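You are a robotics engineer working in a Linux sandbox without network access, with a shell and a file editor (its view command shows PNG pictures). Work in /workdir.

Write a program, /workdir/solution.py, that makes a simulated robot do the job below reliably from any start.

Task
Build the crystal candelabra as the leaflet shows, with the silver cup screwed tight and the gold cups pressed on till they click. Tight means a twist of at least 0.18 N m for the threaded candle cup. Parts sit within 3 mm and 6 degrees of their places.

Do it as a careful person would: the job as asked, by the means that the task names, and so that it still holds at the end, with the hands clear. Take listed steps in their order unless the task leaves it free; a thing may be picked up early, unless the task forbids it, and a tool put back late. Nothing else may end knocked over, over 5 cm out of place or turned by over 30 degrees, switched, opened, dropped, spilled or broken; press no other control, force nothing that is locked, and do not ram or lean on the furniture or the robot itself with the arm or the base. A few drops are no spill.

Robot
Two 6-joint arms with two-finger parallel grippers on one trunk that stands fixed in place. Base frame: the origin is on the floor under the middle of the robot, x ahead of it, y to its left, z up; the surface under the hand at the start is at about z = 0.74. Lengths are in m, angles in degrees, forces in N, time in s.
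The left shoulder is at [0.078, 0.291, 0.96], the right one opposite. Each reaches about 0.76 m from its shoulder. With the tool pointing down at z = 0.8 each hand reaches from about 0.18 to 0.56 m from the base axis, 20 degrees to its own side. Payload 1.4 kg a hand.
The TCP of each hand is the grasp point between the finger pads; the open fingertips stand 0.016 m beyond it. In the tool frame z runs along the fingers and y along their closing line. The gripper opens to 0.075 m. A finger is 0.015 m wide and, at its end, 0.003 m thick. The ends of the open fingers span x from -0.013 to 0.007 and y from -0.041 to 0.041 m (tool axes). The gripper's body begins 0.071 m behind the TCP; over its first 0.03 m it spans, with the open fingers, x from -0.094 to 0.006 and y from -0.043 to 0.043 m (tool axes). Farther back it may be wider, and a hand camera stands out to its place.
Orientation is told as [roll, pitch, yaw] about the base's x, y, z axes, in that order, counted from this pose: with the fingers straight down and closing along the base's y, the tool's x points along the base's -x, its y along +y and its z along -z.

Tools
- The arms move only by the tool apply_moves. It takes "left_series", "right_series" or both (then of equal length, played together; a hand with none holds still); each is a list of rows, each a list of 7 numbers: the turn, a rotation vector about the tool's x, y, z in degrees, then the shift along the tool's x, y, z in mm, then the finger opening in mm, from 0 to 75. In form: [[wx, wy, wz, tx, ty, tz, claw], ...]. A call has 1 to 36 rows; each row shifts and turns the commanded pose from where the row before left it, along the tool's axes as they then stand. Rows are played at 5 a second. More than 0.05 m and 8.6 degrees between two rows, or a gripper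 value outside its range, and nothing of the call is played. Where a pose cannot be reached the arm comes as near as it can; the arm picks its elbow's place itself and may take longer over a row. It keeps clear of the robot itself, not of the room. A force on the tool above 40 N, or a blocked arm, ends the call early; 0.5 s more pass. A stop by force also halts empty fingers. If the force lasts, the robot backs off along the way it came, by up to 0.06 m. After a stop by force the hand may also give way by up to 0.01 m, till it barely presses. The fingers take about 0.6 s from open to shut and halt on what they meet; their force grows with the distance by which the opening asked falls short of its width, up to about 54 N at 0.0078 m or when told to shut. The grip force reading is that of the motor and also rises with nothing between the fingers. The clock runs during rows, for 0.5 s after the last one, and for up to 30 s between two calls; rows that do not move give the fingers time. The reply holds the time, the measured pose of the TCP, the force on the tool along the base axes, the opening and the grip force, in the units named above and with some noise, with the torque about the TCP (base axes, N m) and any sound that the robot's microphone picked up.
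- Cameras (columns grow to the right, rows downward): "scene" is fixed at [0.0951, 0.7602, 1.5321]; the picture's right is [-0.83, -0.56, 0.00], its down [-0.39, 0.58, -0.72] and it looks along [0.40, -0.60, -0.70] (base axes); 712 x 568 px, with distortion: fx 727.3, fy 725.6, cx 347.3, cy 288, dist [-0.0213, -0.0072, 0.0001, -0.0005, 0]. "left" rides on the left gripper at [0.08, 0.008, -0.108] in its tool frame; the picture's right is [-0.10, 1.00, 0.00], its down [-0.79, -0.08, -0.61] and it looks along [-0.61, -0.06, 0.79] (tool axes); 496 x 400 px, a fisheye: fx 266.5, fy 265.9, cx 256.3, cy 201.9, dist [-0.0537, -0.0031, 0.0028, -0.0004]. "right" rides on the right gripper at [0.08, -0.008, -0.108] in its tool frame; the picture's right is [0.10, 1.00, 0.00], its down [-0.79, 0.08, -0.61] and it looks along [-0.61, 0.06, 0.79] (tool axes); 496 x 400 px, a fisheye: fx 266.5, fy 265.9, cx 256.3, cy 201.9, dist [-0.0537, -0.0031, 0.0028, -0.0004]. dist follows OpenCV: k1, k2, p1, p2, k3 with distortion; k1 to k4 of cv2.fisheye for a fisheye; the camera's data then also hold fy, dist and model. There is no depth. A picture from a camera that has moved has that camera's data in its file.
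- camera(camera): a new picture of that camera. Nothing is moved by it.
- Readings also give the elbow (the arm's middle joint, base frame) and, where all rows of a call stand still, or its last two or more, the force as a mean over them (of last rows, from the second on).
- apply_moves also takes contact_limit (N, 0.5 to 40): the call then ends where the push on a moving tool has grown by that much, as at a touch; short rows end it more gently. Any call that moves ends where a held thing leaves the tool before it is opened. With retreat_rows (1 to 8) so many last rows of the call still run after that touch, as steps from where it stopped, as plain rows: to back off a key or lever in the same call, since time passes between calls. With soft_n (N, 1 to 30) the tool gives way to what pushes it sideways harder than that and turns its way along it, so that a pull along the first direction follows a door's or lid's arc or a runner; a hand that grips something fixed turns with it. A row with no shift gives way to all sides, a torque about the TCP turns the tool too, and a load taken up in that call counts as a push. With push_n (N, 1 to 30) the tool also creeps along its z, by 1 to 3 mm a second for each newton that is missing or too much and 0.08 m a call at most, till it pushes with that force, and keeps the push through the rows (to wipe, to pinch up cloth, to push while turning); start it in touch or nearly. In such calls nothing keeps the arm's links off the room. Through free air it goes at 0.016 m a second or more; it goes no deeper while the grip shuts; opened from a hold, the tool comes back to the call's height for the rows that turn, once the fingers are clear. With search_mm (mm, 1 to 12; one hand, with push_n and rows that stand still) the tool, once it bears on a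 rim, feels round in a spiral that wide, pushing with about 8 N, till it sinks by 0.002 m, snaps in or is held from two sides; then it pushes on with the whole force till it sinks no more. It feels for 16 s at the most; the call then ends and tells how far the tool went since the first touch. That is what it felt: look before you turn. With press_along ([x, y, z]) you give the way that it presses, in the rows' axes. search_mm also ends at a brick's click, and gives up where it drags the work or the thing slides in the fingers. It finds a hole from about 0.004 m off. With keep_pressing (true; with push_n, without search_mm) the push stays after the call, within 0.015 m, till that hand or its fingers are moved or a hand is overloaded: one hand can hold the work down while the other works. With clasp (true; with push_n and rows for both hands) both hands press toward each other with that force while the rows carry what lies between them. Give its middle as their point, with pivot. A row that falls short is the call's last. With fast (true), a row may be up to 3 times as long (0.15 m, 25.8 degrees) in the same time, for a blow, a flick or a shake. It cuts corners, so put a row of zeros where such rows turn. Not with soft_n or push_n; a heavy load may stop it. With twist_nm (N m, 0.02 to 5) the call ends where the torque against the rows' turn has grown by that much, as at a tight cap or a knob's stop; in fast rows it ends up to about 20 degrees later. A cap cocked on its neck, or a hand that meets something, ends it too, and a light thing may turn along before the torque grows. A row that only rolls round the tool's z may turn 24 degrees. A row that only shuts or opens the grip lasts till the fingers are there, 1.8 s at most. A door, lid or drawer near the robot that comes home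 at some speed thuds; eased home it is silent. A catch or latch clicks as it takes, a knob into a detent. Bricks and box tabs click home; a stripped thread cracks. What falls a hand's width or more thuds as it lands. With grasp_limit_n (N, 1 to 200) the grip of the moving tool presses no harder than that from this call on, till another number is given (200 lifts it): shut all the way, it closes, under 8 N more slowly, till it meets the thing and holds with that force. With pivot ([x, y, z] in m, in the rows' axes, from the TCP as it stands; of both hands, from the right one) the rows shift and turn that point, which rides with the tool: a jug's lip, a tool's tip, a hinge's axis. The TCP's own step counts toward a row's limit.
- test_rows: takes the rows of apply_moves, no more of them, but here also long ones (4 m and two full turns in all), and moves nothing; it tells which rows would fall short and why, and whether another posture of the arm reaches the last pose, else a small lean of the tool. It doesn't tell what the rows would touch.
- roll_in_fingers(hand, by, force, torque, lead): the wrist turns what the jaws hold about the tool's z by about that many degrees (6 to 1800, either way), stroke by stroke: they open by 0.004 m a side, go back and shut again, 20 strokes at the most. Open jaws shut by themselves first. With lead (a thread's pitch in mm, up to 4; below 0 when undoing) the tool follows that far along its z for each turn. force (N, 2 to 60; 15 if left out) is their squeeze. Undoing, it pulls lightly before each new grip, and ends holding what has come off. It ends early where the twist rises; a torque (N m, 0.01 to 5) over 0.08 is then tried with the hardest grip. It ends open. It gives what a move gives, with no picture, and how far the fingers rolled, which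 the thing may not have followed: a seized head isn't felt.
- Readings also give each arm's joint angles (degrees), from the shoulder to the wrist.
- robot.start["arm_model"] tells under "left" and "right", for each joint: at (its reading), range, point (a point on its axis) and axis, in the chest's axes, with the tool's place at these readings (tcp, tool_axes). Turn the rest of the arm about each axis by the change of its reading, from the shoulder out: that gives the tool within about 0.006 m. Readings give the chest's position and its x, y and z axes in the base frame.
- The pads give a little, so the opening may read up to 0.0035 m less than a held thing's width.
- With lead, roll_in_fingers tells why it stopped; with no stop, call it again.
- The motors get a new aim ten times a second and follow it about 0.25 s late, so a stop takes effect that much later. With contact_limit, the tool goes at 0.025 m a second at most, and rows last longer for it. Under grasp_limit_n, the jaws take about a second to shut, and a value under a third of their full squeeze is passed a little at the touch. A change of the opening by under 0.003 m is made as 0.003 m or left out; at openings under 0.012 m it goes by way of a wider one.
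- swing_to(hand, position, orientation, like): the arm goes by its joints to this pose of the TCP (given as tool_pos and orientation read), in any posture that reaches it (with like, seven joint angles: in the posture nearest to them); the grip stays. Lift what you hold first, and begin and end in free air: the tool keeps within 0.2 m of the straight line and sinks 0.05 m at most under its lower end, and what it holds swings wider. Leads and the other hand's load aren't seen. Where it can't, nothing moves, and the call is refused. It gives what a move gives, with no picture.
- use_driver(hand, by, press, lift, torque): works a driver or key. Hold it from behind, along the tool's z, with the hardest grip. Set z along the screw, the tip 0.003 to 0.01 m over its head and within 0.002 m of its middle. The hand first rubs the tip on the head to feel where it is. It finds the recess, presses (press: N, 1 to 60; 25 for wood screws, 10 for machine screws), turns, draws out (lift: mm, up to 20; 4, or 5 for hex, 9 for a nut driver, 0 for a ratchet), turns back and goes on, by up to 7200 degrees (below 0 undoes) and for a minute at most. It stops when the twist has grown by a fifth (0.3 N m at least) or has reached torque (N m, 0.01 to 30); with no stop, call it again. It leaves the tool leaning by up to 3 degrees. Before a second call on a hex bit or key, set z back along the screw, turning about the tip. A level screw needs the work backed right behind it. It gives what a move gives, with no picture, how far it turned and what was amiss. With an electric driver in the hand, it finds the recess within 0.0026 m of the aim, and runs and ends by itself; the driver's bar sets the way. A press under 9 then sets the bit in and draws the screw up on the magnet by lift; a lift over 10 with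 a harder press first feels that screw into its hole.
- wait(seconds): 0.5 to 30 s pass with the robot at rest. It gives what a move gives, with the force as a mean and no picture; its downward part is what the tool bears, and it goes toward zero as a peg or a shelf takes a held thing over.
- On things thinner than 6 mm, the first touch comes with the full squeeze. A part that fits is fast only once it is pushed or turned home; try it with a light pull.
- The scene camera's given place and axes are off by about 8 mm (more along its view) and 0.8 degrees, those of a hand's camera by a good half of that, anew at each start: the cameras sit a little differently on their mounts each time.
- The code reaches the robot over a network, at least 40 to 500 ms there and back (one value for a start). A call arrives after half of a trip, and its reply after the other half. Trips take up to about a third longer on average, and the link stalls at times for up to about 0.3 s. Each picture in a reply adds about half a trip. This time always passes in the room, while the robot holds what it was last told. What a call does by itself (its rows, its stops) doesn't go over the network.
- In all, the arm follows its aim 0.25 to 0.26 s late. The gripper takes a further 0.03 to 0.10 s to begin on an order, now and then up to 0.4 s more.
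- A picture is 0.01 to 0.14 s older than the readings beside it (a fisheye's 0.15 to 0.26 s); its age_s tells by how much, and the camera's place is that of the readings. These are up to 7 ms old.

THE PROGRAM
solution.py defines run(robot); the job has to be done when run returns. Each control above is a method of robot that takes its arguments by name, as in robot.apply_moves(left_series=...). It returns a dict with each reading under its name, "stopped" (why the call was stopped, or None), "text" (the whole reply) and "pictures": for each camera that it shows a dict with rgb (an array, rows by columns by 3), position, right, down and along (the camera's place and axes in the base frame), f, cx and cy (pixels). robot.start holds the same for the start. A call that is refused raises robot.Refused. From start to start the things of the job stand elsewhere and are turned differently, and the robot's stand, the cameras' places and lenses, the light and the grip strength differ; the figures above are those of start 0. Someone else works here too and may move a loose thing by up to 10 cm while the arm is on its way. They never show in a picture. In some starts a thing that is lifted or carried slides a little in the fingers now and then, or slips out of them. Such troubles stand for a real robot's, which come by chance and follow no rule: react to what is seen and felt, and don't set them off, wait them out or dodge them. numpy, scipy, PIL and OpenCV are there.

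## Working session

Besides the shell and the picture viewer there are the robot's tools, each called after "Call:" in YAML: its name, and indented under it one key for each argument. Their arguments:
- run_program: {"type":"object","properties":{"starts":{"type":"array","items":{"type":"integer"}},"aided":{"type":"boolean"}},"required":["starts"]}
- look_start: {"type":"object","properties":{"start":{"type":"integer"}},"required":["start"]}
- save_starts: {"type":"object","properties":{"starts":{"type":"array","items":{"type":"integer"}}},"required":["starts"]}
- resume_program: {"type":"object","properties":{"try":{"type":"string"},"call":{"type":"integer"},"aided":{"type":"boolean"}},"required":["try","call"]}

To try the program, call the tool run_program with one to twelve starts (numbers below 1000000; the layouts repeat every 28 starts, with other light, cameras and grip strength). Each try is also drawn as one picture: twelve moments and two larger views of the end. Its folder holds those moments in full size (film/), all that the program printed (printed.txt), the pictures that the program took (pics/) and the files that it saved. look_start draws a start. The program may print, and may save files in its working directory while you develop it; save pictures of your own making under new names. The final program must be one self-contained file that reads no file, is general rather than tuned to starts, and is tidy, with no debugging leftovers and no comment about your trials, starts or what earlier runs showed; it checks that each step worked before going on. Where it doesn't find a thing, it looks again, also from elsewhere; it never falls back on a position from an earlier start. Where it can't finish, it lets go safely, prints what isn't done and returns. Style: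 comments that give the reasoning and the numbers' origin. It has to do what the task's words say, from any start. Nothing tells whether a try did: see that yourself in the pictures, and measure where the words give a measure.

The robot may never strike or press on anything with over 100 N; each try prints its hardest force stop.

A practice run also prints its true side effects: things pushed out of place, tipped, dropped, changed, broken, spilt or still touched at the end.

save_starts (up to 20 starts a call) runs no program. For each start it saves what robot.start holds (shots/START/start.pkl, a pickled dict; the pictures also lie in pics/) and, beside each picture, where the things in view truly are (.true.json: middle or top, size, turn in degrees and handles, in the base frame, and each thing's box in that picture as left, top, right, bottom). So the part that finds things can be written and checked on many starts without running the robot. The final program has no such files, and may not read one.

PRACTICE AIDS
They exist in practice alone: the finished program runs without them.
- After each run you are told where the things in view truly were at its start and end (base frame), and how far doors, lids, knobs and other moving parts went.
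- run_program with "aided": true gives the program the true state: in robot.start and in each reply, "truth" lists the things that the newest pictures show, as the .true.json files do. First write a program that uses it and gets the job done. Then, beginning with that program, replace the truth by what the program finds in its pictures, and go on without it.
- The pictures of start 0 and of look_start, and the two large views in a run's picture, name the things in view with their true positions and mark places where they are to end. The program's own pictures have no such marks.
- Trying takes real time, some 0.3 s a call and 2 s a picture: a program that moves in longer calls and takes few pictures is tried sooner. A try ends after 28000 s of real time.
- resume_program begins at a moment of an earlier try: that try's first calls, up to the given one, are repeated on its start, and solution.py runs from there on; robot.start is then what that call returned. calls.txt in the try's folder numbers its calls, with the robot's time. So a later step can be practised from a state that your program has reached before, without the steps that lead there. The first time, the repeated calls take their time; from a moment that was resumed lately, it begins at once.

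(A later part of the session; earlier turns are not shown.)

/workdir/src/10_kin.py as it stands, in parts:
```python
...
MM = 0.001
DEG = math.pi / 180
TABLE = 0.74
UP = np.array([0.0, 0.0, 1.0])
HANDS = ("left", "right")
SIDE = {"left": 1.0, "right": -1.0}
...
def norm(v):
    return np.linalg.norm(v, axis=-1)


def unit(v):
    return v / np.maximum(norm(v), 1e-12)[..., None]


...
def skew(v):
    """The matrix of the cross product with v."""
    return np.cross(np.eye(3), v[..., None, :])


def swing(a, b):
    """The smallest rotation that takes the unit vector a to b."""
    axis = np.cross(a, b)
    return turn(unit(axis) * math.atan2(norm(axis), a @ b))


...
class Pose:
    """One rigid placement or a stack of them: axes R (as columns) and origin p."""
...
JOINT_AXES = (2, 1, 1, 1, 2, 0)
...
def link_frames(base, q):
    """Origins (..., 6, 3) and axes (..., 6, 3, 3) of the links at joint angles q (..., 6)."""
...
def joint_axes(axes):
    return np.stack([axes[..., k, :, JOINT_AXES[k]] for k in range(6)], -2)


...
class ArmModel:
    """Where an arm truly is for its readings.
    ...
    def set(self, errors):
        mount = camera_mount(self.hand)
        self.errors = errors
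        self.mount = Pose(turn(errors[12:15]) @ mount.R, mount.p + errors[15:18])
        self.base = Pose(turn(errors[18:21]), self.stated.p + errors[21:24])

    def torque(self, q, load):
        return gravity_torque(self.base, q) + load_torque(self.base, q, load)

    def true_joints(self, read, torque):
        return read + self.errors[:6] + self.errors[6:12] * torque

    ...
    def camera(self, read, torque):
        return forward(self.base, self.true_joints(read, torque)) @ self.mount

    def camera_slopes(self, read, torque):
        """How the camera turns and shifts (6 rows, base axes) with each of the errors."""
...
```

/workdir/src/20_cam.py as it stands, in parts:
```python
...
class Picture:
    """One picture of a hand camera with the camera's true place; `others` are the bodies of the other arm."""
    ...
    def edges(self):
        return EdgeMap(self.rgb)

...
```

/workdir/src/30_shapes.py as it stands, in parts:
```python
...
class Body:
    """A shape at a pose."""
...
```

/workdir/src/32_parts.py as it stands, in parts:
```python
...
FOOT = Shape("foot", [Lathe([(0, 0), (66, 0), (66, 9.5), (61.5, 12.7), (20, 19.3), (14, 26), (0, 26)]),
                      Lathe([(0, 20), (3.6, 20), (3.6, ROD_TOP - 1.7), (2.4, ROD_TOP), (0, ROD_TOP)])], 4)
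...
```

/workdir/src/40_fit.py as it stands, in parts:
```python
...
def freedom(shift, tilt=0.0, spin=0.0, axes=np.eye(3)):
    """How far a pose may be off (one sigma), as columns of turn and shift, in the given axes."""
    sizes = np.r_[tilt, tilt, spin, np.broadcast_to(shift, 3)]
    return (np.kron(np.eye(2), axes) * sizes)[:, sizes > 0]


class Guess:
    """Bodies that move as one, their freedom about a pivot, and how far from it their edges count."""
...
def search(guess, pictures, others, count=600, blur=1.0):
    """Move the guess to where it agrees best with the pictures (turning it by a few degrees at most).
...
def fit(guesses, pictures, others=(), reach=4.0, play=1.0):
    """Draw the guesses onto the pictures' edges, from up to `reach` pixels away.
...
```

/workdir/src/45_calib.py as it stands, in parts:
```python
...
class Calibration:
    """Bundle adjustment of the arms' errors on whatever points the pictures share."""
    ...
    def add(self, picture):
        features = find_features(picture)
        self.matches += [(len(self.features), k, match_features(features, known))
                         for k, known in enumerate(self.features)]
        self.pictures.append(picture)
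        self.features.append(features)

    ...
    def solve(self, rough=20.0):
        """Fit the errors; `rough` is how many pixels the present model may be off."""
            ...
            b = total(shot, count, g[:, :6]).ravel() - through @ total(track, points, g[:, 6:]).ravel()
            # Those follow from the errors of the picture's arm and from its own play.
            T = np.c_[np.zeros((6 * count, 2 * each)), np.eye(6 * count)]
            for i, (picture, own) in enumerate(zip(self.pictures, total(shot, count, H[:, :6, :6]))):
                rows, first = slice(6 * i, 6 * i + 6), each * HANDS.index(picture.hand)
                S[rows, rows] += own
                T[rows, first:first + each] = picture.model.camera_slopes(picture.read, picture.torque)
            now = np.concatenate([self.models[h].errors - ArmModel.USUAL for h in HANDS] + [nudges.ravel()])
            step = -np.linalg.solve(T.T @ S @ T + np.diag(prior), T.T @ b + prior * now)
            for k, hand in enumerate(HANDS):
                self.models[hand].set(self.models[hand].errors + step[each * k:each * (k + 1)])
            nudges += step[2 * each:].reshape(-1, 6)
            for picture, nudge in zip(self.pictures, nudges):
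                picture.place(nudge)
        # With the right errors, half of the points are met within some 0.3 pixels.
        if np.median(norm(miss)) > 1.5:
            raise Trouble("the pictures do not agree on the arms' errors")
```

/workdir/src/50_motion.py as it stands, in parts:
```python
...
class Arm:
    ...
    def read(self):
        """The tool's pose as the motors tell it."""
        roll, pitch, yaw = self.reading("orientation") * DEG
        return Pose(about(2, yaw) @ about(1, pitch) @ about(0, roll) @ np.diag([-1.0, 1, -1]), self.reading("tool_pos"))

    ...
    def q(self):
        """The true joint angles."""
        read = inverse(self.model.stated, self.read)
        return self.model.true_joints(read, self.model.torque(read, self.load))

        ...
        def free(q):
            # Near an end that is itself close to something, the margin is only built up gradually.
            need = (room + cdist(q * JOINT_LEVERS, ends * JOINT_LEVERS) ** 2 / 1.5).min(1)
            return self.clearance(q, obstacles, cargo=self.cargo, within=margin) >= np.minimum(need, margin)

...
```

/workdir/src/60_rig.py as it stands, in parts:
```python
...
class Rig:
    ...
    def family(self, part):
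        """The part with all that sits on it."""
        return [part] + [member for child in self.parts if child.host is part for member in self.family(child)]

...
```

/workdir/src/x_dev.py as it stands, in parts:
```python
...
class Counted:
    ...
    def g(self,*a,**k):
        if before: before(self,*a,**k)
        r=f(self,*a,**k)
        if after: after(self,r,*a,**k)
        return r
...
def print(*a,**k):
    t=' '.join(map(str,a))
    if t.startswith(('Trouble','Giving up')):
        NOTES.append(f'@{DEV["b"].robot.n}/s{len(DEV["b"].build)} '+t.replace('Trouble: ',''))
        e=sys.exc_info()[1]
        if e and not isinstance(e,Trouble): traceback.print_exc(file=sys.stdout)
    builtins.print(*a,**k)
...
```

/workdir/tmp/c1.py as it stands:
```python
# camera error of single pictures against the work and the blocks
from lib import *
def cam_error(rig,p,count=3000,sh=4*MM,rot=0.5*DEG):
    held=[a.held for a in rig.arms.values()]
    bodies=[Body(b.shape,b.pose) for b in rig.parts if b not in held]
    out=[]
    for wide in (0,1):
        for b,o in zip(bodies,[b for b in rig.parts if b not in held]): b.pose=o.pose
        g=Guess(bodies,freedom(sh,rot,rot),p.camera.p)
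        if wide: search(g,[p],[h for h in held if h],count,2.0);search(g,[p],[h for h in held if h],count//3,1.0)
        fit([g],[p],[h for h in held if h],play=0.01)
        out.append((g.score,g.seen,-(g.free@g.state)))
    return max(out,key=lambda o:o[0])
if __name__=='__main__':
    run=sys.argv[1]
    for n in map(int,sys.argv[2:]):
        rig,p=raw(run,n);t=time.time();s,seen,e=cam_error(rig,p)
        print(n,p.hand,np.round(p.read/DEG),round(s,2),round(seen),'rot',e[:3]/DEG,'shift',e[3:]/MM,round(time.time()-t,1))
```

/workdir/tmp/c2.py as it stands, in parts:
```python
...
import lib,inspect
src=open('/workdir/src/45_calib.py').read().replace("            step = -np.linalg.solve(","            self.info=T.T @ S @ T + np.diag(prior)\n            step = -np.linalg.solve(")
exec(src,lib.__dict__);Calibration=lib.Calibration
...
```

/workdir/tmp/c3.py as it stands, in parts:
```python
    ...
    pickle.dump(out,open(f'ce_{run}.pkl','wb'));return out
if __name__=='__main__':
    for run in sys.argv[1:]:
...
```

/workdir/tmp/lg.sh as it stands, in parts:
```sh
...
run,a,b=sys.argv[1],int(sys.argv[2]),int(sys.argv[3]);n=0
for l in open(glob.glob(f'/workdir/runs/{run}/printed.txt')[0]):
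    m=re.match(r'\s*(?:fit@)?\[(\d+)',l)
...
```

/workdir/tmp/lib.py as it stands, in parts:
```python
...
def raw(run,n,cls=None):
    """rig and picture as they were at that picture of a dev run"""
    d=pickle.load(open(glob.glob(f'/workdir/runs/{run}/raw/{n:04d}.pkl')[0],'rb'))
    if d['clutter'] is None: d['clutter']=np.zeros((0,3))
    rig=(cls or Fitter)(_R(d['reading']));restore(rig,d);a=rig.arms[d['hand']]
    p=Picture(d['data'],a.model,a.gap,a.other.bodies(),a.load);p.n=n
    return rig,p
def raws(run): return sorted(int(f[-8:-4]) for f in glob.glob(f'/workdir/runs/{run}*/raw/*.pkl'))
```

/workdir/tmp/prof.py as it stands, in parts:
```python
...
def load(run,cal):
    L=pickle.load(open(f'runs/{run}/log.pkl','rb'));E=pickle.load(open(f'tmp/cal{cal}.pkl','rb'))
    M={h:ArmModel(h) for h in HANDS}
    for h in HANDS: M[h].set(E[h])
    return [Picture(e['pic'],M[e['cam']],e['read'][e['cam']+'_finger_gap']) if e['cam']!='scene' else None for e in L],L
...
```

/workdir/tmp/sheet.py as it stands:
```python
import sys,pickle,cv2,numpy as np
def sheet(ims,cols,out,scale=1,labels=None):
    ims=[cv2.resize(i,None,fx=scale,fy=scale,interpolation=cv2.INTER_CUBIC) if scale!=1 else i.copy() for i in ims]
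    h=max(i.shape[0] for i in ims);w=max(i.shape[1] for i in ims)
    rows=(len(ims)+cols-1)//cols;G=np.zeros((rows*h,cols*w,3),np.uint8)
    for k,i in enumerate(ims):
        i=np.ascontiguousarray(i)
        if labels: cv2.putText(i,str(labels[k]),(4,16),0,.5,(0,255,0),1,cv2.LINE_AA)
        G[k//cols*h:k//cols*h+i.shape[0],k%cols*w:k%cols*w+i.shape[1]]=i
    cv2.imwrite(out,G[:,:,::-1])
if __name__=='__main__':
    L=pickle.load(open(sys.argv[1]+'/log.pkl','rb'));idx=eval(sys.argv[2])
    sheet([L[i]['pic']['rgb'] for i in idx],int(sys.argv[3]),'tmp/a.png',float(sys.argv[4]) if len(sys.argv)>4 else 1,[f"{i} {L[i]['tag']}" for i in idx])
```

```bash
cd /workdir; export OMP_NUM_THREADS=1 OPENBLAS_NUM_THREADS=1; cd tmp; A=$(ls ../runs | grep -E "^(04[678]|05[01])_" | grep -v -E "start(41|38)$"); n=$(echo $A | wc -w); (python3 c3.py $(echo $A | cut -d' ' -f1-14) > c3a.txt &) ; python3 c3.py $(echo $A | cut -d' ' -f15-) > c3b.txt; sleep 30; cat c3a.txt c3b.txt
```

```text
046_start17 left 14 median 2.4 worst [(358, 6.4, [15, 69, 34, 65]), (685, 3.1, [13, 42, 0, 15])]
046_start17 right 17 median 1.7 worst [(391, 4.0, [5, 46, 59, 99]), (626, 3.4, [-16, 56, 1, 0])]
046_start18 left 20 median 1.5 worst [(417, 4.3, [-34, 59, 35, 96]), (911, 3.1, [69, -23, 9, 88])]
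046_start18 right 17 median 1.3 worst [(493, 2.4, [27, 13, 37, -97]), (923, 2.4, [15, 25, 0, 0])]
046_start19 left 17 median 2.0 worst [(855, 7.9, [14, 59, -45, 14]), (530, 5.1, [-32, 66, 36, 82])]
046_start19 right 21 median 2.0 worst [(856, 8.1, [-28, 57, 12, 23]), (581, 2.9, [34, -9, -17, 42])]
046_start20 left 18 median 2.2 worst [(375, 4.5, [-10, 60, -2, 92]), (441, 4.1, [46, -23, -68, 65])]
046_start20 right 16 median 2.0 worst [(519, 3.8, [-11, 40, 1, -2]), (408, 3.6, [-33, 71, 1, -7])]
046_start21 left 16 median 1.6 worst [(908, 4.3, [3, 42, -21, -29]), (551, 3.2, [49, -14, -13, 86])]
046_start21 right 18 median 1.9 worst [(841, 8.0, [73, -24, 12, -2]), (961, 4.3, [32, 73, 63, 50])]
046_start22 left 15 median 2.7 worst [(855, 4.8, [16, 53, -24, -32]), (791, 3.9, [43, 26, -4, 38])]
046_start22 right 16 median 2.0 worst [(790, 3.3, [24, 25, 3, -3]), (729, 3.2, [51, 1, 13, -23])]
047_start23 left 15 median 2.2 worst [(398, 7.1, [34, 47, -46, -27]), (616, 3.6, [52, 25, -46, -56])]
047_start23 right 16 median 2.0 worst [(380, 5.6, [44, -32, 43, -45]), (1065, 2.8, [47, 33, -3, 9])]
047_start24 left 14 median 2.0 worst [(770, 6.7, [23, 36, -1, 71]), (450, 3.9, [-21, 51, -43, -38])]
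047_start24 right 20 median 1.3 worst [(449, 2.4, [32, 48, 0, 2]), (857, 2.3, [37, 45, 27, -3])]
047_start25 left 17 median 1.6 worst [(330, 4.4, [-19, 75, 34, 81]), (438, 3.5, [-15, 74, 33, 79])]
047_start25 right 17 median 1.5 worst [(526, 3.0, [27, 23, 21, -68]), (669, 2.4, [38, 4, 13, -74])]
047_start26 left 16 median 1.7 worst [(608, 3.5, [61, 12, -70, -42]), (748, 3.4, [18, 34, 0, 11])]
047_start26 right 15 median 1.3 worst [(638, 2.6, [38, 33, -4, 6]), (914, 2.4, [33, 40, -4, 4])]
047_start27 left 14 median 2.1 worst [(710, 5.9, [20, 62, -38, -8]), (454, 4.6, [24, 33, 2, -2])]
047_start27 right 15 median 1.4 worst [(455, 3.3, [47, 3, -17, -51]), (791, 2.7, [17, 27, -2, 3])]
048_start28 left 14 median 2.1 worst [(885, 4.2, [41, 66, -53, -11]), (484, 3.0, [11, 73, 30, 63])]
048_start28 right 17 median 1.5 worst [(611, 4.1, [35, 22, 0, 5]), (915, 3.3, [30, 26, -1, 5])]
048_start29 left 17 median 1.7 worst [(728, 3.9, [-10, 61, -37, 3]), (979, 3.9, [59, -21, 14, 91])]
048_start29 right 19 median 1.7 worst [(978, 4.7, [16, 29, 3, -4]), (350, 2.4, [41, -47, 60, -31])]
050_start30 left 15 median 1.7 worst [(593, 4.6, [52, 30, -57, -26]), (416, 4.1, [39, 31, -14, 59])]
050_start30 right 14 median 1.4 worst [(508, 2.6, [24, 26, 1, 3]), (674, 2.4, [49, 20, 21, 23])]
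050_start31 left 19 median 1.5 worst [(454, 3.4, [-16, 77, 36, 72]), (711, 2.9, [-9, 77, 1, -103])]
050_start31 right 16 median 1.8 worst [(623, 2.8, [47, -2, 1, 2]), (692, 2.7, [-27, 44, 3, 0])]
050_start32 left 17 median 1.8 worst [(665, 3.9, [32, 33, -3, 5]), (552, 3.9, [0, 52, -31, 94])]
050_start32 right 19 median 1.9 worst [(647, 5.9, [-9, 52, 0, 4]), (454, 2.7, [26, -29, 57, -32])]
050_start33 left 15 median 2.4 worst [(585, 4.5, [50, -25, -61, -83]), (721, 3.7, [20, 44, -62, -85])]
050_start33 right 16 median 1.7 worst [(601, 2.9, [58, 23, 18, -29]), (500, 2.8, [60, 1, -1, 7])]
050_start34 left 17 median 1.4 worst [(480, 4.1, [29, 32, 1, -4]), (340, 2.6, [68, -13, -60, 32])]
050_start34 right 20 median 2.1 worst [(793, 3.1, [24, 40, -1, 7]), (452, 3.0, [46, 9, -15, 87])]
050_start35 left 15 median 1.4 worst [(481, 4.1, [16, 34, 3, -4]), (624, 3.4, [-12, 77, 0, -99])]
050_start35 right 17 median 1.6 worst [(482, 5.1, [19, 11, 7, -69]), (669, 4.0, [33, -31, 7, -76])]
050_start36 left 18 median 1.9 worst [(825, 4.5, [43, 40, -66, 22]), (524, 4.4, [15, 35, -3, -1])]
050_start36 right 23 median 2.3 worst [(417, 5.2, [-28, 32, -5, 6]), (591, 3.9, [-45, 39, 39, 8])]
050_start37 left 14 median 2.1 worst [(464, 4.4, [-21, 73, -37, -87]), (564, 4.0, [37, -11, -62, -58])]
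050_start37 right 16 median 1.5 worst [(731, 3.6, [11, 34, 26, 3]), (684, 2.9, [-12, 76, 1, -100])]
051_start39 left 17 median 1.8 worst [(386, 5.3, [37, 53, 40, 79]), (488, 3.7, [19, 71, 30, 54])]
051_start39 right 17 median 1.9 worst [(431, 4.5, [-28, 69, 2, 6]), (738, 3.1, [11, 9, 53, 79])]
051_start40 left 15 median 1.7 worst [(808, 5.3, [48, 21, -50, -26]), (378, 5.2, [1, 67, 29, 70])]
051_start40 right 15 median 2.1 worst [(442, 3.6, [3, 71, 62, 75]), (599, 3.5, [14, 43, 26, 14])]
051_start42 left 16 median 2.3 worst [(459, 5.5, [45, 25, -36, 2]), (550, 4.9, [28, 50, -54, -19])]
051_start42 right 19 median 2.2 worst [(443, 4.5, [41, -40, 69, -17]), (452, 3.5, [39, -51, 65, -9])]
051_start43 left 17 median 1.8 worst [(558, 4.1, [15, 10, -4, 3]), (768, 4.0, [30, 23, -48, -84])]
051_start43 right 17 median 1.9 worst [(877, 3.4, [22, 44, 2, -3]), (435, 3.2, [3, 72, -34, -69])]
051_start44 left 13 median 2.1 worst [(665, 3.7, [-10, 59, -40, -6]), (785, 3.3, [45, 40, -29, 85])]
051_start44 right 17 median 2.0 worst [(541, 4.4, [36, -20, -26, 28]), (748, 4.3, [23, -2, 40, 66])]
051_start65 left 12 median 2.2 worst [(460, 5.9, [-17, 70, 36, 84]), (758, 3.5, [32, 26, -57, -68])]
051_start65 right 16 median 1.9 worst [(492, 3.5, [52, 24, 3, -72]), (905, 2.7, [34, 28, 2, 1])]
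```

```bash
cd /workdir; export OMP_NUM_THREADS=1 OPENBLAS_NUM_THREADS=1; cd tmp; cat > c4.py <<'E'
from lib import *
D=[]
for f in sorted(glob.glob('ce_*.pkl')):
    for o in pickle.load(open(f,'rb')): o['run']=f[3:-4];D.append(o)
print(len(D))
def grp(h,f,name):
    G=[o for o in D if o['hand']==h and f(o['read']/DEG)]
    E=np.array([o['e'] for o in G])/np.r_[[DEG]*3,[MM]*3]
    print(h,name,len(G),'mean',E.mean(0),'sd',E.std(0))
for h in HANDS:
    s=SIDE[h]
    grp(h,lambda q:s*q[4]>25 and s*q[5]>50,'out,+roll')
    grp(h,lambda q:s*q[4]<-25 and s*q[5]<-50,'in,-roll')
    grp(h,lambda q:s*q[4]<-45,'in')
    grp(h,lambda q:s*q[4]>45,'out')
    grp(h,lambda q:abs(q[4])<10 and abs(q[5])<20,'plain')
    grp(h,lambda q:abs(q[4])<20 and q[5]>60,'roll+')
    grp(h,lambda q:abs(q[4])<20 and q[5]<-60,'roll-')
E
python3 c4.py; python3 - <<'E'
import pickle,numpy as np
np.set_printoptions(precision=4,suppress=True,linewidth=170)
s=pickle.load(open('/workdir/shots/0/start.pkl','rb'))
for h in ('left','right'):
    m=s['arm_model'][h];print(h,{k:(v if k!='joints' else None) for k,v in m.items()} if isinstance(m,dict) else m)
    if isinstance(m,dict):
        for j in m.get('joints',[]): print(j)
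E
```

```text
914
left out,+roll 28 mean [-0.19  0.08  0.08  1.24  2.28  0.29] sd [0.29 0.28 0.21 1.55 1.75 0.98]
left in,-roll 33 mean [-0.11  0.    0.05 -0.03 -0.04  0.61] sd [0.26 0.2  0.15 1.55 1.52 1.72]
left in 68 mean [-0.05 -0.02  0.03 -1.16 -0.71  0.88] sd [0.21 0.24 0.27 1.62 1.51 1.53]
left out 6 mean [ 0.19 -0.12  0.    0.34  0.88 -0.2 ] sd [0.23 0.19 0.17 0.68 1.14 0.49]
left plain 148 mean [-0.05  0.06  0.04 -0.02 -0.28 -0.52] sd [0.17 0.18 0.18 1.18 1.19 0.84]
left roll+ 41 mean [-0.1   0.17  0.02 -0.36  1.17 -0.56] sd [0.18 0.25 0.18 1.41 1.26 1.25]
left roll- 19 mean [-0.15  0.25 -0.1   1.61  0.65  0.33] sd [0.13 0.13 0.14 0.86 0.91 0.66]
right out,+roll 4 mean [-0.06  0.09 -0.07  1.39  0.68  0.35] sd [0.1  0.3  0.14 1.45 0.97 0.97]
right in,-roll 42 mean [-0.04 -0.03 -0.02 -0.41 -0.04  0.6 ] sd [0.19 0.21 0.3  1.36 1.22 1.13]
right in 60 mean [-0.01 -0.03 -0.01 -0.46 -0.25  0.59] sd [0.2  0.23 0.25 1.29 1.13 1.17]
left {'at': [27.74, 10.99, 0.0, 82.0, 87.03, 89.68, 27.49], 'range': [[-148.0, 173.0], [-88.0, 118.0], [0.0, 0.0], [2.0, 175.0], [-88.0, 88.0], [2.0, 178.0], [-118.0, 118.0]], 'point': [[0.06, 0.3, -0.0409], [0.0777, 0.2907, 0.0], [0.0777, 0.2907, 0.0], [0.1222, 0.2672, 0.2592], [0.3415, 0.1519, 0.3063], [0.3765, 0.1336, 0.2323], [0.3414, 0.1518, 0.197]], 'axis': [[0.0, 0.0, -1.0], [0.4655, 0.8851, 0.0], [0.0, 0.0, 0.0], [0.4655, 0.8851, 0.0], [0.4655, 0.8851, 0.0], [0.8851, -0.4655, -0.0003], [0.0028, 0.0048, 1.0]], 'slides': [False, False, False, False, False, False, False], 'tcp': [0.297, 0.1513, 0.0662], 'tool_axes': [[-1.0, 0.0044, 0.0028], [0.0044, 1.0, -0.0048], [-0.0028, -0.0048, -1.0]]}
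right {'at': [31.5, 16.61, 0.0, 89.54, 73.44, 89.71, 31.34], 'range': [[-148.0, 173.0], [-88.0, 118.0], [0.0, 0.0], [2.0, 175.0], [-88.0, 88.0], [2.0, 178.0], [-118.0, 118.0]], 'point': [[0.06, -0.3, -0.0409], [0.077, -0.2895, 0.0], [0.077, -0.2895, 0.0], [0.1414, -0.2501, 0.253], [0.3563, -0.1184, 0.2424], [0.3904, -0.0975, 0.1687], [0.3569, -0.1179, 0.1332]], 'axis': [[0.0, 0.0, 1.0], [-0.5225, 0.8526, 0.0], [0.0, 0.0, 0.0], [-0.5225, 0.8526, 0.0], [-0.5225, 0.8526, 0.0], [-0.8526, -0.5225, -0.0071], [0.0034, 0.008, -1.0]], 'slides': [False, False, False, False, False, False, False], 'tcp': [0.3133, -0.1169, 0.002], 'tool_axes': [[-1.0, -0.0028, -0.0034], [-0.0028, 1.0, 0.008], [0.0034, 0.008, -1.0]]}Traceback (most recent call last):
  File "/workdir/tmp/c4.py", line 15, in <module>
    grp(h,lambda q:s*q[4]>45,'out')
    ~~~^^^^^^^^^^^^^^^^^^^^^^^^^^^^
  File "/workdir/tmp/c4.py", line 8, in grp
    E=np.array([o['e'] for o in G])/np.r_[[DEG]*3,[MM]*3]
      ~~~~~~~~~~~~~~~~~~~~~~~~~~~~~^~~~~~~~~~~~~~~~~~~~~~
ValueError: operands could not be broadcast together with shapes (0,) (6,) 
```

```bash
cd /workdir; export OMP_NUM_THREADS=1 OPENBLAS_NUM_THREADS=1; cd tmp; cat > c5.py <<'E'
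# keep the survey's normal equations, for trying richer arm models offline
from lib import *
import lib
src=open('/workdir/src/45_calib.py').read().replace("            step = -np.linalg.solve(","            self.keep=dict(S=S.copy(),b=b.copy(),T=T.copy(),now=now.copy(),prior=prior,miss=np.median(norm(miss)),n=len(shot))\n            step = -np.linalg.solve(")
exec(src,lib.__dict__);Calibration=lib.Calibration
for run in sys.argv[1:]:
    models={h:ArmModel(h) for h in HANDS};c=Calibration(models)
    for n in raws(run)[:38]:
        rig,p=raw(run,n);d=pickle.load(open(f'/workdir/runs/{run}/raw/{n:04d}.pkl','rb'))
        c.add(Picture(d['data'],models[d['hand']],rig.arms[d['hand']].gap,p.others))
    c.solve()
    pickle.dump(dict(c.keep,pics=[(p.hand,p.read,p.torque) for p in c.pictures],errors={h:m.errors for h,m in models.items()}),open(f'ne_{run}.pkl','wb'))
    print(run,round(c.keep['miss'],2),c.keep['n'],flush=True)
E
A=$(ls ../runs | grep -E "^(04[678]|05[01])_"); (python3 c5.py $(echo $A | cut -d' ' -f1-15) > c5a.txt &) ; time python3 c5.py $(echo $A | cut -d' ' -f16-) > c5b.txt; sleep 25; cat c5a.txt c5b.txt | tr '\n' ';'
```

```text
046_start17 0.23 7822;046_start18 0.26 9324;046_start19 0.23 7228;046_start20 0.24 7276;046_start21 0.23 7611;046_start22 0.24 7657;047_start23 0.24 9127;047_start24 0.25 8760;047_start25 0.24 7775;047_start26 0.23 7322;047_start27 0.23 7326;048_start28 0.23 8251;048_start29 0.23 7032;050_start30 0.23 8391;050_start32 0.24 8168;050_start33 0.23 7911;050_start34 0.25 7416;050_start35 0.25 7637;050_start36 0.22 6153;050_start37 0.22 6681;051_start38 0.25 6627;051_start39 0.24 8631;051_start40 0.24 6376;051_start41 0.23 7817;051_start42 0.23 8122;051_start43 0.23 8017;051_start44 0.23 6365;051_start65 0.24 7575;
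real	7m26.177s
user	7m18.571s
sys	0m3.881s
```

```bash
cd /workdir; export OMP_NUM_THREADS=1 OPENBLAS_NUM_THREADS=1; cd tmp; cat > c6.py <<'E'
from lib import *
NE={f[3:-4]:pickle.load(open(f,'rb')) for f in sorted(glob.glob('ne_*.pkl'))}
def extra(model,read,torque):
    """name -> slope column (turn, shift) of further errors"""
    o,ax=link_frames(model.base,model.true_joints(read,torque));eye=model.camera(read,torque).p;al=joint_axes(ax);out={}
    rot=lambda k,a:np.r_[a,np.cross(a,eye-o[k])]
    for k in range(1,6):
        for i in range(3):
            out[f'shift{k}{"xyz"[i]}']=np.r_[0,0,0,ax[k-1][:,i]]*MM
            if i!=JOINT_AXES[k]: out[f'tilt{k}{"xyz"[i]}']=rot(k,ax[k-1][:,i])*0.1*DEG
    for k in range(6):
        out[f'gain{k}']=rot(k,al[k])*read[k]*0.1*DEG
        out[f'sin{k}']=rot(k,al[k])*np.sin(read[k])*0.1*DEG
        out[f'cos{k}']=rot(k,al[k])*np.cos(read[k])*0.1*DEG
        out[f'sign{k}']=rot(k,al[k])*np.tanh(torque[k]/0.05)*0.1*DEG
    return out
def prep(d):
    if 'X' in d: return
    M={h:ArmModel(h) for h in HANDS}
    for h in HANDS: M[h].set(d['errors'][h])
    ex=[extra(M[h],r,t) for h,r,t in d['pics']];d['names']=list(ex[0])
    d['X']=np.concatenate([np.array(list(e.values())).T for e in ex]);d['isleft']=np.repeat([h=='left' for h,_,_ in d['pics']],6)
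    T,S=d['T'],d['S'];A=T.T@S@T+np.diag(d['prior']);g=T.T@d['b']+d['prior']*d['now']
    X=np.c_[d['X']*d['isleft'][:,None],d['X']*~d['isleft'][:,None]]
    B=T.T@S@X;W=np.linalg.solve(A,B)
    d['H']=X.T@S@X-B.T@W;d['g']=X.T@d['b']-W.T@g
for d in NE.values(): prep(d)
names=d['names'];n=len(names)
if __name__=='__main__':
  for i,name in enumerate(names):
    row=name.ljust(8)
    for k in (i,n+i):
        H=np.array([d['H'][k,k] for d in NE.values()]);g=np.array([d['g'][k] for d in NE.values()])
        if H.mean()<0.02: row+=' '*58;continue
        m=-g.sum()/H.sum();z=(-g/H-m)*np.sqrt(H)
        row+=f' common {m:6.2f} +-{H.sum()**-.5:4.2f} z={m*H.sum()**.5:5.1f} | per-run sd {H.mean()**-.5:4.2f} chi {z.std():4.2f} |'
    print(row)
E
python3 c6.py
```

```text
shift1x  common   0.30 +-0.15 z=  2.0 | per-run sd 0.77 chi 0.96 | common  -0.37 +-0.15 z= -2.5 | per-run sd 0.78 chi 0.82 |
tilt1x   common  -0.40 +-0.13 z= -3.2 | per-run sd 0.67 chi 0.85 | common  -0.25 +-0.12 z= -2.0 | per-run sd 0.66 chi 0.95 |
shift1y  common   0.20 +-0.07 z=  2.7 | per-run sd 0.39 chi 0.86 | common  -0.06 +-0.07 z= -0.8 | per-run sd 0.39 chi 0.76 |
shift1z                                                                                                                     
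tilt1z   common  -2.98 +-1.17 z= -2.6 | per-run sd 6.17 chi 0.68 | common   3.10 +-1.17 z=  2.7 | per-run sd 6.18 chi 0.99 |
shift2x  common   2.31 +-0.32 z=  7.2 | per-run sd 1.70 chi 0.66 | common   0.92 +-0.32 z=  2.9 | per-run sd 1.70 chi 0.56 |
tilt2x   common   0.43 +-0.06 z=  6.7 | per-run sd 0.34 chi 1.11 | common  -0.66 +-0.06 z=-10.2 | per-run sd 0.34 chi 1.09 |
shift2y  common   0.20 +-0.07 z=  2.7 | per-run sd 0.39 chi 0.86 | common  -0.06 +-0.07 z= -0.8 | per-run sd 0.39 chi 0.76 |
shift2z  common   0.12 +-0.11 z=  1.1 | per-run sd 0.57 chi 0.95 | common   0.43 +-0.11 z=  4.0 | per-run sd 0.57 chi 0.95 |
tilt2z   common   0.40 +-0.11 z=  3.7 | per-run sd 0.57 chi 0.78 | common  -1.24 +-0.11 z=-11.5 | per-run sd 0.57 chi 0.77 |
shift3x  common   0.04 +-0.11 z=  0.3 | per-run sd 0.57 chi 0.98 | common  -0.61 +-0.11 z= -5.5 | per-run sd 0.58 chi 0.80 |
tilt3x   common  -1.06 +-0.09 z=-12.1 | per-run sd 0.46 chi 1.23 | common   0.68 +-0.09 z=  7.9 | per-run sd 0.45 chi 0.93 |
shift3y  common   0.20 +-0.07 z=  2.7 | per-run sd 0.39 chi 0.86 | common  -0.06 +-0.07 z= -0.8 | per-run sd 0.39 chi 0.76 |
shift3z  common   1.45 +-0.29 z=  5.1 | per-run sd 1.51 chi 1.02 | common  -0.37 +-0.29 z= -1.3 | per-run sd 1.53 chi 0.82 |
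tilt3z   common   0.54 +-0.10 z=  5.2 | per-run sd 0.55 chi 0.84 | common  -0.66 +-0.11 z= -6.3 | per-run sd 0.56 chi 1.02 |
shift4x  common  -0.27 +-0.14 z= -1.9 | per-run sd 0.74 chi 0.47 | common  -0.40 +-0.15 z= -2.7 | per-run sd 0.77 chi 0.71 |
tilt4x   common   0.17 +-0.14 z=  1.2 | per-run sd 0.73 chi 0.72 | common  -0.53 +-0.14 z= -3.7 | per-run sd 0.75 chi 0.85 |
shift4y  common   0.20 +-0.07 z=  2.7 | per-run sd 0.39 chi 0.86 | common  -0.06 +-0.07 z= -0.8 | per-run sd 0.39 chi 0.76 |
tilt4y   common  -4.36 +-0.59 z= -7.3 | per-run sd 3.15 chi 0.89 | common   1.75 +-0.60 z=  2.9 | per-run sd 3.18 chi 0.69 |
shift4z  common  -0.61 +-0.08 z= -7.9 | per-run sd 0.41 chi 0.88 | common   0.21 +-0.08 z=  2.7 | per-run sd 0.41 chi 0.73 |
shift5x  common  -2.23 +-1.14 z= -2.0 | per-run sd 6.01 chi 0.60 | common  -0.79 +-1.14 z= -0.7 | per-run sd 6.01 chi 0.69 |
shift5y  common   0.51 +-0.07 z=  7.4 | per-run sd 0.36 chi 0.68 | common   0.12 +-0.07 z=  1.8 | per-run sd 0.37 chi 0.66 |
tilt5y   common  -0.37 +-0.12 z= -3.0 | per-run sd 0.65 chi 0.75 | common   0.50 +-0.13 z=  3.9 | per-run sd 0.67 chi 0.84 |
shift5z  common  -0.61 +-0.08 z= -7.9 | per-run sd 0.41 chi 0.88 | common   0.21 +-0.08 z=  2.7 | per-run sd 0.41 chi 0.73 |
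tilt5z                                                                                                                      
gain0    common   0.06 +-0.08 z=  0.8 | per-run sd 0.40 chi 1.24 | common   0.30 +-0.08 z=  4.0 | per-run sd 0.40 chi 1.02 |
sin0     common   0.10 +-0.08 z=  1.2 | per-run sd 0.43 chi 1.24 | common   0.37 +-0.08 z=  4.6 | per-run sd 0.43 chi 1.01 |
cos0     common  -0.57 +-0.28 z= -2.0 | per-run sd 1.50 chi 1.32 | common  -0.68 +-0.28 z= -2.5 | per-run sd 1.47 chi 1.10 |
sign0    common   0.22 +-0.05 z=  4.6 | per-run sd 0.25 chi 1.23 | common   0.42 +-0.05 z=  9.2 | per-run sd 0.24 chi 0.92 |
gain1    common   0.72 +-0.17 z=  4.3 | per-run sd 0.89 chi 0.73 | common   1.68 +-0.17 z= 10.1 | per-run sd 0.88 chi 0.62 |
sin1     common   0.66 +-0.19 z=  3.5 | per-run sd 1.00 chi 0.61 | common   2.04 +-0.19 z= 10.9 | per-run sd 0.99 chi 0.60 |
cos1     common  -0.67 +-0.24 z= -2.8 | per-run sd 1.29 chi 1.10 | common  -0.04 +-0.24 z= -0.2 | per-run sd 1.28 chi 0.81 |
sign1    common   3.71 +-0.97 z=  3.8 | per-run sd 5.14 chi 0.55 | common   1.06 +-0.97 z=  1.1 | per-run sd 5.14 chi 0.67 |
gain2    common  -0.66 +-0.12 z= -5.5 | per-run sd 0.63 chi 0.62 | common  -1.45 +-0.12 z=-12.1 | per-run sd 0.63 chi 0.56 |
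sin2     common  -0.61 +-0.13 z= -4.8 | per-run sd 0.67 chi 0.58 | common  -1.58 +-0.13 z=-12.4 | per-run sd 0.67 chi 0.57 |
cos2     common  -0.59 +-0.22 z= -2.7 | per-run sd 1.15 chi 1.01 | common   1.21 +-0.22 z=  5.6 | per-run sd 1.15 chi 0.86 |
sign2    common  -6.33 +-1.00 z= -6.4 | per-run sd 5.27 chi 0.65 | common  -2.96 +-1.00 z= -3.0 | per-run sd 5.28 chi 0.61 |
gain3    common   0.27 +-0.13 z=  2.1 | per-run sd 0.67 chi 0.36 | common   0.42 +-0.13 z=  3.3 | per-run sd 0.68 chi 0.37 |
sin3     common   0.72 +-0.17 z=  4.1 | per-run sd 0.92 chi 0.34 | common   0.94 +-0.17 z=  5.4 | per-run sd 0.92 chi 0.32 |
cos3     common   0.03 +-0.20 z=  0.2 | per-run sd 1.04 chi 0.47 | common  -0.14 +-0.20 z= -0.7 | per-run sd 1.05 chi 0.48 |
sign3    common   0.89 +-0.09 z=  9.8 | per-run sd 0.48 chi 0.70 | common   1.16 +-0.10 z= 11.7 | per-run sd 0.53 chi 0.75 |
gain4    common  -0.75 +-0.21 z= -3.5 | per-run sd 1.13 chi 0.65 | common  -0.82 +-0.21 z= -3.8 | per-run sd 1.13 chi 0.60 |
sin4     common  -0.82 +-0.23 z= -3.5 | per-run sd 1.22 chi 0.64 | common  -0.87 +-0.23 z= -3.8 | per-run sd 1.22 chi 0.58 |
cos4     common  -2.32 +-0.43 z= -5.4 | per-run sd 2.28 chi 0.89 | common   2.58 +-0.42 z=  6.1 | per-run sd 2.24 chi 0.89 |
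sign4    common   0.54 +-0.09 z=  6.2 | per-run sd 0.46 chi 0.82 | common   0.66 +-0.09 z=  7.5 | per-run sd 0.47 chi 0.66 |
gain5    common  -0.21 +-0.04 z= -5.7 | per-run sd 0.19 chi 0.70 | common  -0.08 +-0.04 z= -2.2 | per-run sd 0.19 chi 0.65 |
sin5     common  -0.22 +-0.06 z= -3.9 | per-run sd 0.30 chi 0.66 | common  -0.02 +-0.06 z= -0.3 | per-run sd 0.30 chi 0.69 |
cos5     common  -0.36 +-0.08 z= -4.4 | per-run sd 0.44 chi 0.92 | common   1.09 +-0.08 z= 13.0 | per-run sd 0.44 chi 0.92 |
sign5                                                                                                                       
```

```bash
cd /workdir; export OMP_NUM_THREADS=1 OPENBLAS_NUM_THREADS=1; cd tmp; cat > c7.py <<'E'
import c6
from c6 import *
old=c6.extra
COMP=np.array([0.05,0.05,0.04,0.33,0.85,0.85])*DEG
def extra(model,read,torque):
    out=old(model,read,torque)
    o,ax=link_frames(model.base,model.true_joints(read,torque));eye=model.camera(read,torque).p;al=joint_axes(ax)
    J=np.c_[al,np.cross(al,eye-o)].T
    for k in range(1,6):
        for i in range(3):
            tau=al@np.cross(ax[k][:,i]*0.01,-9.81*UP)*(np.arange(6)<=k)   # 0.01 kg m
            out[f'mom{k}{"xyz"[i]}']=J@(COMP*tau)
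    for k in range(6):
        out[f'sat{k}']=J[:,k]*np.tanh(torque[k]/0.5)*0.1*DEG
    return out
c6.extra=extra
for d in NE.values(): del d['X'];prep(d)
names=d['names'];n=len(names)
H=sum(d['H'] for d in NE.values());g=sum(d['g'] for d in NE.values())
C=np.zeros((2*n,2*n));lab=[]
for i,nm in enumerate(names):
    for j,s in enumerate((1,-1)): C[i,2*i+j]=1;C[n+i,2*i+j]=s;lab.append(nm+'+-'[j])
Hc,gc=C.T@H@C+np.eye(2*n)/25,C.T@g
CE={f[3:-4]:pickle.load(open(f,'rb')) for f in sorted(glob.glob('ce_*.pkl'))}
TS={}
for run,out in CE.items():
    if run not in NE: continue
    rows=[]
    for o in out:
        m=ArmModel(o['hand']);m.set(o['errors']);k=HANDS.index(o['hand'])
        A=np.zeros((6,48));A[:,24*k:24*k+24]=m.camera_slopes(o['read'],o['torque'])
        X=np.zeros((6,2*n));X[:,n*k:n*k+n]=np.array(list(extra(m,o['read'],o['torque']).values())).T
        r=o['cam']-o['foot']-UP*0.12
        # error as seen at the work: shift of the work in the camera, and turn
        P=np.block([[np.eye(3)*0.1,np.zeros((3,3))],[skew(r),np.eye(3)]])
        G=np.block([[np.eye(3),np.zeros((3,3))],[-skew(r),np.eye(3)]])
        rows.append((P@o['e'],P@A,P@X,P@G,o))
    TS[run]=rows
def test(x,show=False):
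    res=[]
    for run,rows in TS.items():
        d=NE[run];T,S=d['T'],d['S'];X=np.c_[d['X']*d['isleft'][:,None],d['X']*~d['isleft'][:,None]]
        de=-np.linalg.solve(T.T@S@T+np.diag(d['prior']),T.T@S@X@x)[:48]
        e=np.array([e-A@de-Xx@x for e,A,Xx,G,o in rows]);G=np.concatenate([r[3] for r in rows])
        e=e-(G@np.linalg.lstsq(G,e.ravel(),rcond=None)[0]).reshape(-1,6);res.append(e)
        if show and run=='051_start38': print([(r[4]['n'],np.round(v[3:]/MM,1)) for r,v in zip(rows,e) if r[4]['n'] in(431,526,544)])
    e=np.concatenate(res);a=norm(e[:,3:])/MM
    return f'at work: rms {np.sqrt((a**2).mean()):.2f} median {np.median(a):.2f} 95% {np.percentile(a,95):.2f} 99% {np.percentile(a,99):.2f}; turn rms {np.sqrt((norm(e[:,:3])**2).mean())*10/DEG:.3f}'
if __name__=='__main__':
    sel=[];print(test(np.zeros(2*n),True));base=0
    for it in range(14):
        gain=lambda s:gc[s]@np.linalg.solve(Hc[np.ix_(s,s)],gc[s])
        k=max((k for k in range(2*n) if k not in sel),key=lambda k:gain(sel+[k]));sel.append(k)
        v=-np.linalg.solve(Hc[np.ix_(sel,sel)],gc[sel])
        print(lab[k],'gain',round(gain(sel)-base),np.round(v,2));base=gain(sel);print('    ',test(C[:,sel]@v,it%4==3))
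E
python3 c7.py
```

```text
[(431, array([ 2.1,  2. , -1.1])), (526, array([-2.1, -1.3,  5.3])), (544, array([-2.1, -2.2,  3.9]))]
at work: rms 1.95 median 1.58 95% 3.37 99% 4.54; turn rms 0.353
sign3+ gain 245 [1.04]
     at work: rms 1.94 median 1.55 95% 3.36 99% 4.65; turn rms 0.347
tilt3x- gain 253 [ 1.14 -0.97]
     at work: rms 1.96 median 1.55 95% 3.42 99% 4.61; turn rms 0.351
tilt2x- gain 198 [ 1.11 -1.1   0.64]
     at work: rms 1.93 median 1.55 95% 3.25 99% 4.51; turn rms 0.351
sign4+ gain 136 [ 1.2  -1.11  0.62  0.72]
[(431, array([ 2.5,  1.2, -0.9])), (526, array([-1.7, -1.4,  5. ])), (544, array([-1.9, -1.9,  4.2]))]
     at work: rms 1.92 median 1.57 95% 3.28 99% 4.49; turn rms 0.352
tilt4x- gain 153 [ 1.33 -1.46  0.54  0.81  1.37]
     at work: rms 1.93 median 1.57 95% 3.29 99% 4.49; turn rms 0.361
sin4+ gain 165 [ 1.36 -1.75  0.69  1.72  1.55  3.27]
     at work: rms 1.94 median 1.59 95% 3.30 99% 4.53; turn rms 0.362
cos0- gain 189 [ 1.35 -2.21  0.84  2.04  1.76  4.08  3.04]
     at work: rms 2.03 median 1.62 95% 3.55 99% 4.85; turn rms 0.369
sat0+ gain 112 [ 1.32 -2.18  0.67  1.99  1.99  4.16  2.57  1.86]
[(431, array([ 3.4,  2.2, -0.8])), (526, array([-1.8, -2.1,  4.4])), (544, array([-2.6, -2.3,  3. ]))]
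     at work: rms 2.04 median 1.66 95% 3.54 99% 4.78; turn rms 0.370
sign0+ gain 378 [ 1.31 -2.4   0.2   2.25  2.29  4.03  0.94 14.05 -2.51]
     at work: rms 2.34 median 1.84 95% 4.21 99% 5.62; turn rms 0.397
mom5z+ gain 167 [ 1.26 -2.44  0.21  2.37  2.18  4.5   0.59 14.97 -2.67 -1.3 ]
     at work: rms 2.35 median 1.87 95% 4.25 99% 5.67; turn rms 0.395
sin3+ gain 171 [ 1.29 -2.47  0.17  2.44  2.4   4.81  0.45 15.47 -2.76 -1.69  1.69]
     at work: rms 2.37 median 1.88 95% 4.27 99% 5.67; turn rms 0.401
shift5y- gain 64 [ 1.3  -2.59  0.07  2.46  2.05  4.84  0.26 15.89 -2.81 -1.74  1.71  0.48]
[(431, array([ 3.7,  2.3, -0.9])), (526, array([-2.1, -2.3,  3.9])), (544, array([-2.2, -2.5,  2.8]))]
     at work: rms 2.38 median 1.91 95% 4.30 99% 5.72; turn rms 0.401
tilt2z- gain 67 [ 1.32 -2.58 -0.04  2.46  2.17  4.74  0.49 14.4  -2.56 -2.05  1.82  0.52  0.76]
     at work: rms 2.34 median 1.85 95% 4.21 99% 5.67; turn rms 0.399
shift4z- gain 58 [ 1.32 -2.58 -0.05  2.46  2.16  4.74  0.49 14.38 -2.55 -2.06  1.83  0.53  0.77 -0.41]
     at work: rms 2.32 median 1.85 95% 4.16 99% 5.64; turn rms 0.399
```

```bash
cd /workdir; export OMP_NUM_THREADS=1 OPENBLAS_NUM_THREADS=1; cd tmp; cat > c8.py <<'E'
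from lib import *
import re
def pairs(run):
    t=open(f'/workdir/runs/{run}/printed.txt').read()
    return [(int(m[1]),int(m[2])) for m in re.finditer(r'line_up .*\n(?:   \[.*\n)*   fit@\[(\d+), (\d+)\] foot',t)]
def one(run,a,b):
    rig,p=raw(run,a);_,p2=raw(run,b);pics=[p,p2]
    whole=rig.family(next(x for x in rig.parts if x.shape is FOOT))
    for part in whole:
        place = part.host.pose @ part.place if part.host else np.r_[part.pose.p[:2], TABLE]
        part.pose = Pose(swing(part.pose.axis, UP) @ part.pose.R, place)
    others=rig.others(*whole)
    search(Guess(whole, freedom(np.array([2, 2, 1]) * MM)), pics, others)
    out=[];spot=[x.held for x in rig.arms.values() if x.held][0].middle
    for q in pics:
        r=[]
        for size in (0.4,3):
            g=Guess([Body(x.shape,x.pose) for x in whole],freedom(np.array([size,size,size/2])*MM,axes=swing(UP,unit(spot-q.camera.p))))
            r.append(search(g,[q],others,600,1.5))
        seen=g.edges(q,others)[2].sum()
        out.append((r[0],r[1],seen,(g.free@g.state)[3:]/MM,g.state))
    return len(rig.build),out
if __name__=='__main__':
    res=[]
    for run in sys.argv[2:]:
        for a,b in pairs(run):
            k,o=one(run,a,b);res.append((run,a,k,o))
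    pickle.dump(res,open(sys.argv[1],'wb'))
E
A=$(ls ../runs | grep -E "^(04[678]|05[01])_"); (python3 c8.py c8a.pkl $(echo $A | cut -d' ' -f1-14) &) ; time python3 c8.py c8b.pkl $(echo $A | cut -d' ' -f15-) ; sleep 15; cat > c9.py <<'E'
import pickle,numpy as np
np.set_printoptions(precision=1,suppress=True,linewidth=170)
R=pickle.load(open('c8a.pkl','rb'))+pickle.load(open('c8b.pkl','rb'));print(len(R))
for i in (0,1):
    X=[((o[i][1]-o[i][0])/max(o[i][2],1),run,a,k,o[i]) for run,a,k,o in R];X.sort(key=lambda x:-x[0])
    print('gain pct',np.percentile([x[0]*100 for x in X],[50,90,97,99]),'merit/seen',np.percentile([100*x[4][0]/max(x[4][2],1) for x in X],[1,5,50]))
    for g,run,a,k,o in X[:14]: print(f'{run} {a} step {k} m0 {o[0]:.0f} m1 {o[1]:.0f} seen {o[2]:.0f} gain {g:.2f}',o[3],o[4])
E
python3 c9.py
```

```text
519
gain pct [ 0.7  5.1 13.4 19. ] merit/seen [50.6 58.2 72.2]
048_start28 884 step 17 m0 303 m1 632 seen 784 gain 0.42 [-4.2 -1.3  0.7] [-0.9  0.6 -2. ]
051_start42 549 step 11 m0 579 m1 916 seen 1258 gain 0.27 [-4.4 -0.1  3. ] [-1.5 -0.  -2.1]
046_start20 359 step 6 m0 693 m1 1136 seen 1657 gain 0.27 [2.9 1.1 0.4] [ 0.9  0.5 -0.1]
048_start28 579 step 11 m0 590 m1 829 seen 1014 gain 0.24 [-3.1 -0.2  2.3] [-1.   0.  -1.7]
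046_start22 708 step 11 m0 685 m1 942 seen 1157 gain 0.22 [-1.2 -2.8  3.8] [-0.2 -0.6 -3. ]
050_start33 440 step 7 m0 677 m1 991 seen 1642 gain 0.19 [-0.1 -2.6 -0.5] [-0.3 -0.6  1.2]
046_start18 400 step 7 m0 1491 m1 1950 seen 2436 gain 0.19 [ 0.7 -4.5 -0. ] [ 0.3 -1.5 -0.2]
050_start34 844 step 17 m0 619 m1 804 seen 997 gain 0.19 [-3.1 -0.7  2. ] [-0.9 -0.  -1.7]
051_start43 658 step 12 m0 833 m1 1069 seen 1353 gain 0.17 [-0.9  1.6  2.2] [-0.2  0.4 -1.7]
047_start23 458 step 7 m0 1241 m1 1562 seen 1895 gain 0.17 [ 0.4 -3.5 -0.5] [-0.2 -1.   1.3]
046_start17 830 step 17 m0 500 m1 616 seen 725 gain 0.16 [-2.2 -0.2  0.1] [-0.5  0.3 -0.8]
050_start31 783 step 14 m0 938 m1 1242 seen 1902 gain 0.16 [-2.  -2.3  1.9] [-0.5 -0.4 -2.1]
050_start31 771 step 14 m0 950 m1 1195 seen 1657 gain 0.15 [-1.9 -1.3  1.7] [-0.5 -0.3 -1.4]
048_start29 948 step 17 m0 479 m1 599 seen 814 gain 0.15 [-1.6 -2.3  1.9] [-0.3 -0.4 -2. ]
gain pct [ 0.5  3.5  6.6 11.9] merit/seen [50.8 55.9 70.5]
051_start38 525 step 11 m0 231 m1 1305 seen 1952 gain 0.55 [ 2.5  4.2 -5.8] [ 2.3 -1.1 -0.6]
051_start44 308 step 5 m0 433 m1 573 seen 892 gain 0.16 [ 2.5  2.3 -0.4] [ 0.5 -0.1  2.1]
047_start27 518 step 11 m0 639 m1 899 seen 1677 gain 0.16 [2.2 2.3 0.5] [ 0.7  0.8 -0.3]
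047_start26 638 step 12 m0 577 m1 752 seen 1308 gain 0.13 [2.  0.1 1.3] [ 0.6  0.5 -0.1]
047_start26 343 step 5 m0 1769 m1 2106 seen 2738 gain 0.12 [-2.9  0.1  1.5] [-0.9  0.1 -1.4]
047_start27 550 step 12 m0 604 m1 748 seen 1193 gain 0.12 [ 1.8 -0.7  0.8] [0.4 0.5 0.7]
051_start42 370 step 6 m0 1239 m1 1443 seen 1876 gain 0.11 [-0.1  1.9 -0.3] [0.1 0.3 1.1]
051_start42 239 step 2 m0 806 m1 904 seen 1013 gain 0.10 [ 1.2  2.5 -3.1] [0.4 0.9 1.9]
048_start29 245 step 3 m0 823 m1 894 seen 839 gain 0.08 [ 1.8  2.7 -2.5] [0.4 0.6 2.3]
050_start36 779 step 14 m0 1584 m1 1804 seen 2648 gain 0.08 [-1.4 -2.   2. ] [-0.4 -0.4 -1.8]
050_start36 404 step 6 m0 1132 m1 1288 seen 2106 gain 0.07 [1.  2.8 0.4] [ 0.6  0.6 -1.1]
051_start38 338 step 5 m0 1720 m1 1921 seen 2743 gain 0.07 [-1.6 -0.9  0.8] [-0.3 -0.1 -1.1]
051_start40 441 step 7 m0 1004 m1 1140 seen 1895 gain 0.07 [1.1 2.7 0. ] [0.7 0.5 0.8]
046_start21 382 step 6 m0 941 m1 1053 seen 1609 gain 0.07 [ 2.2  0.9 -0.3] [0.8 0.2 0.1]
real	1m20.005s
user	1m19.141s
sys	0m0.227s
```

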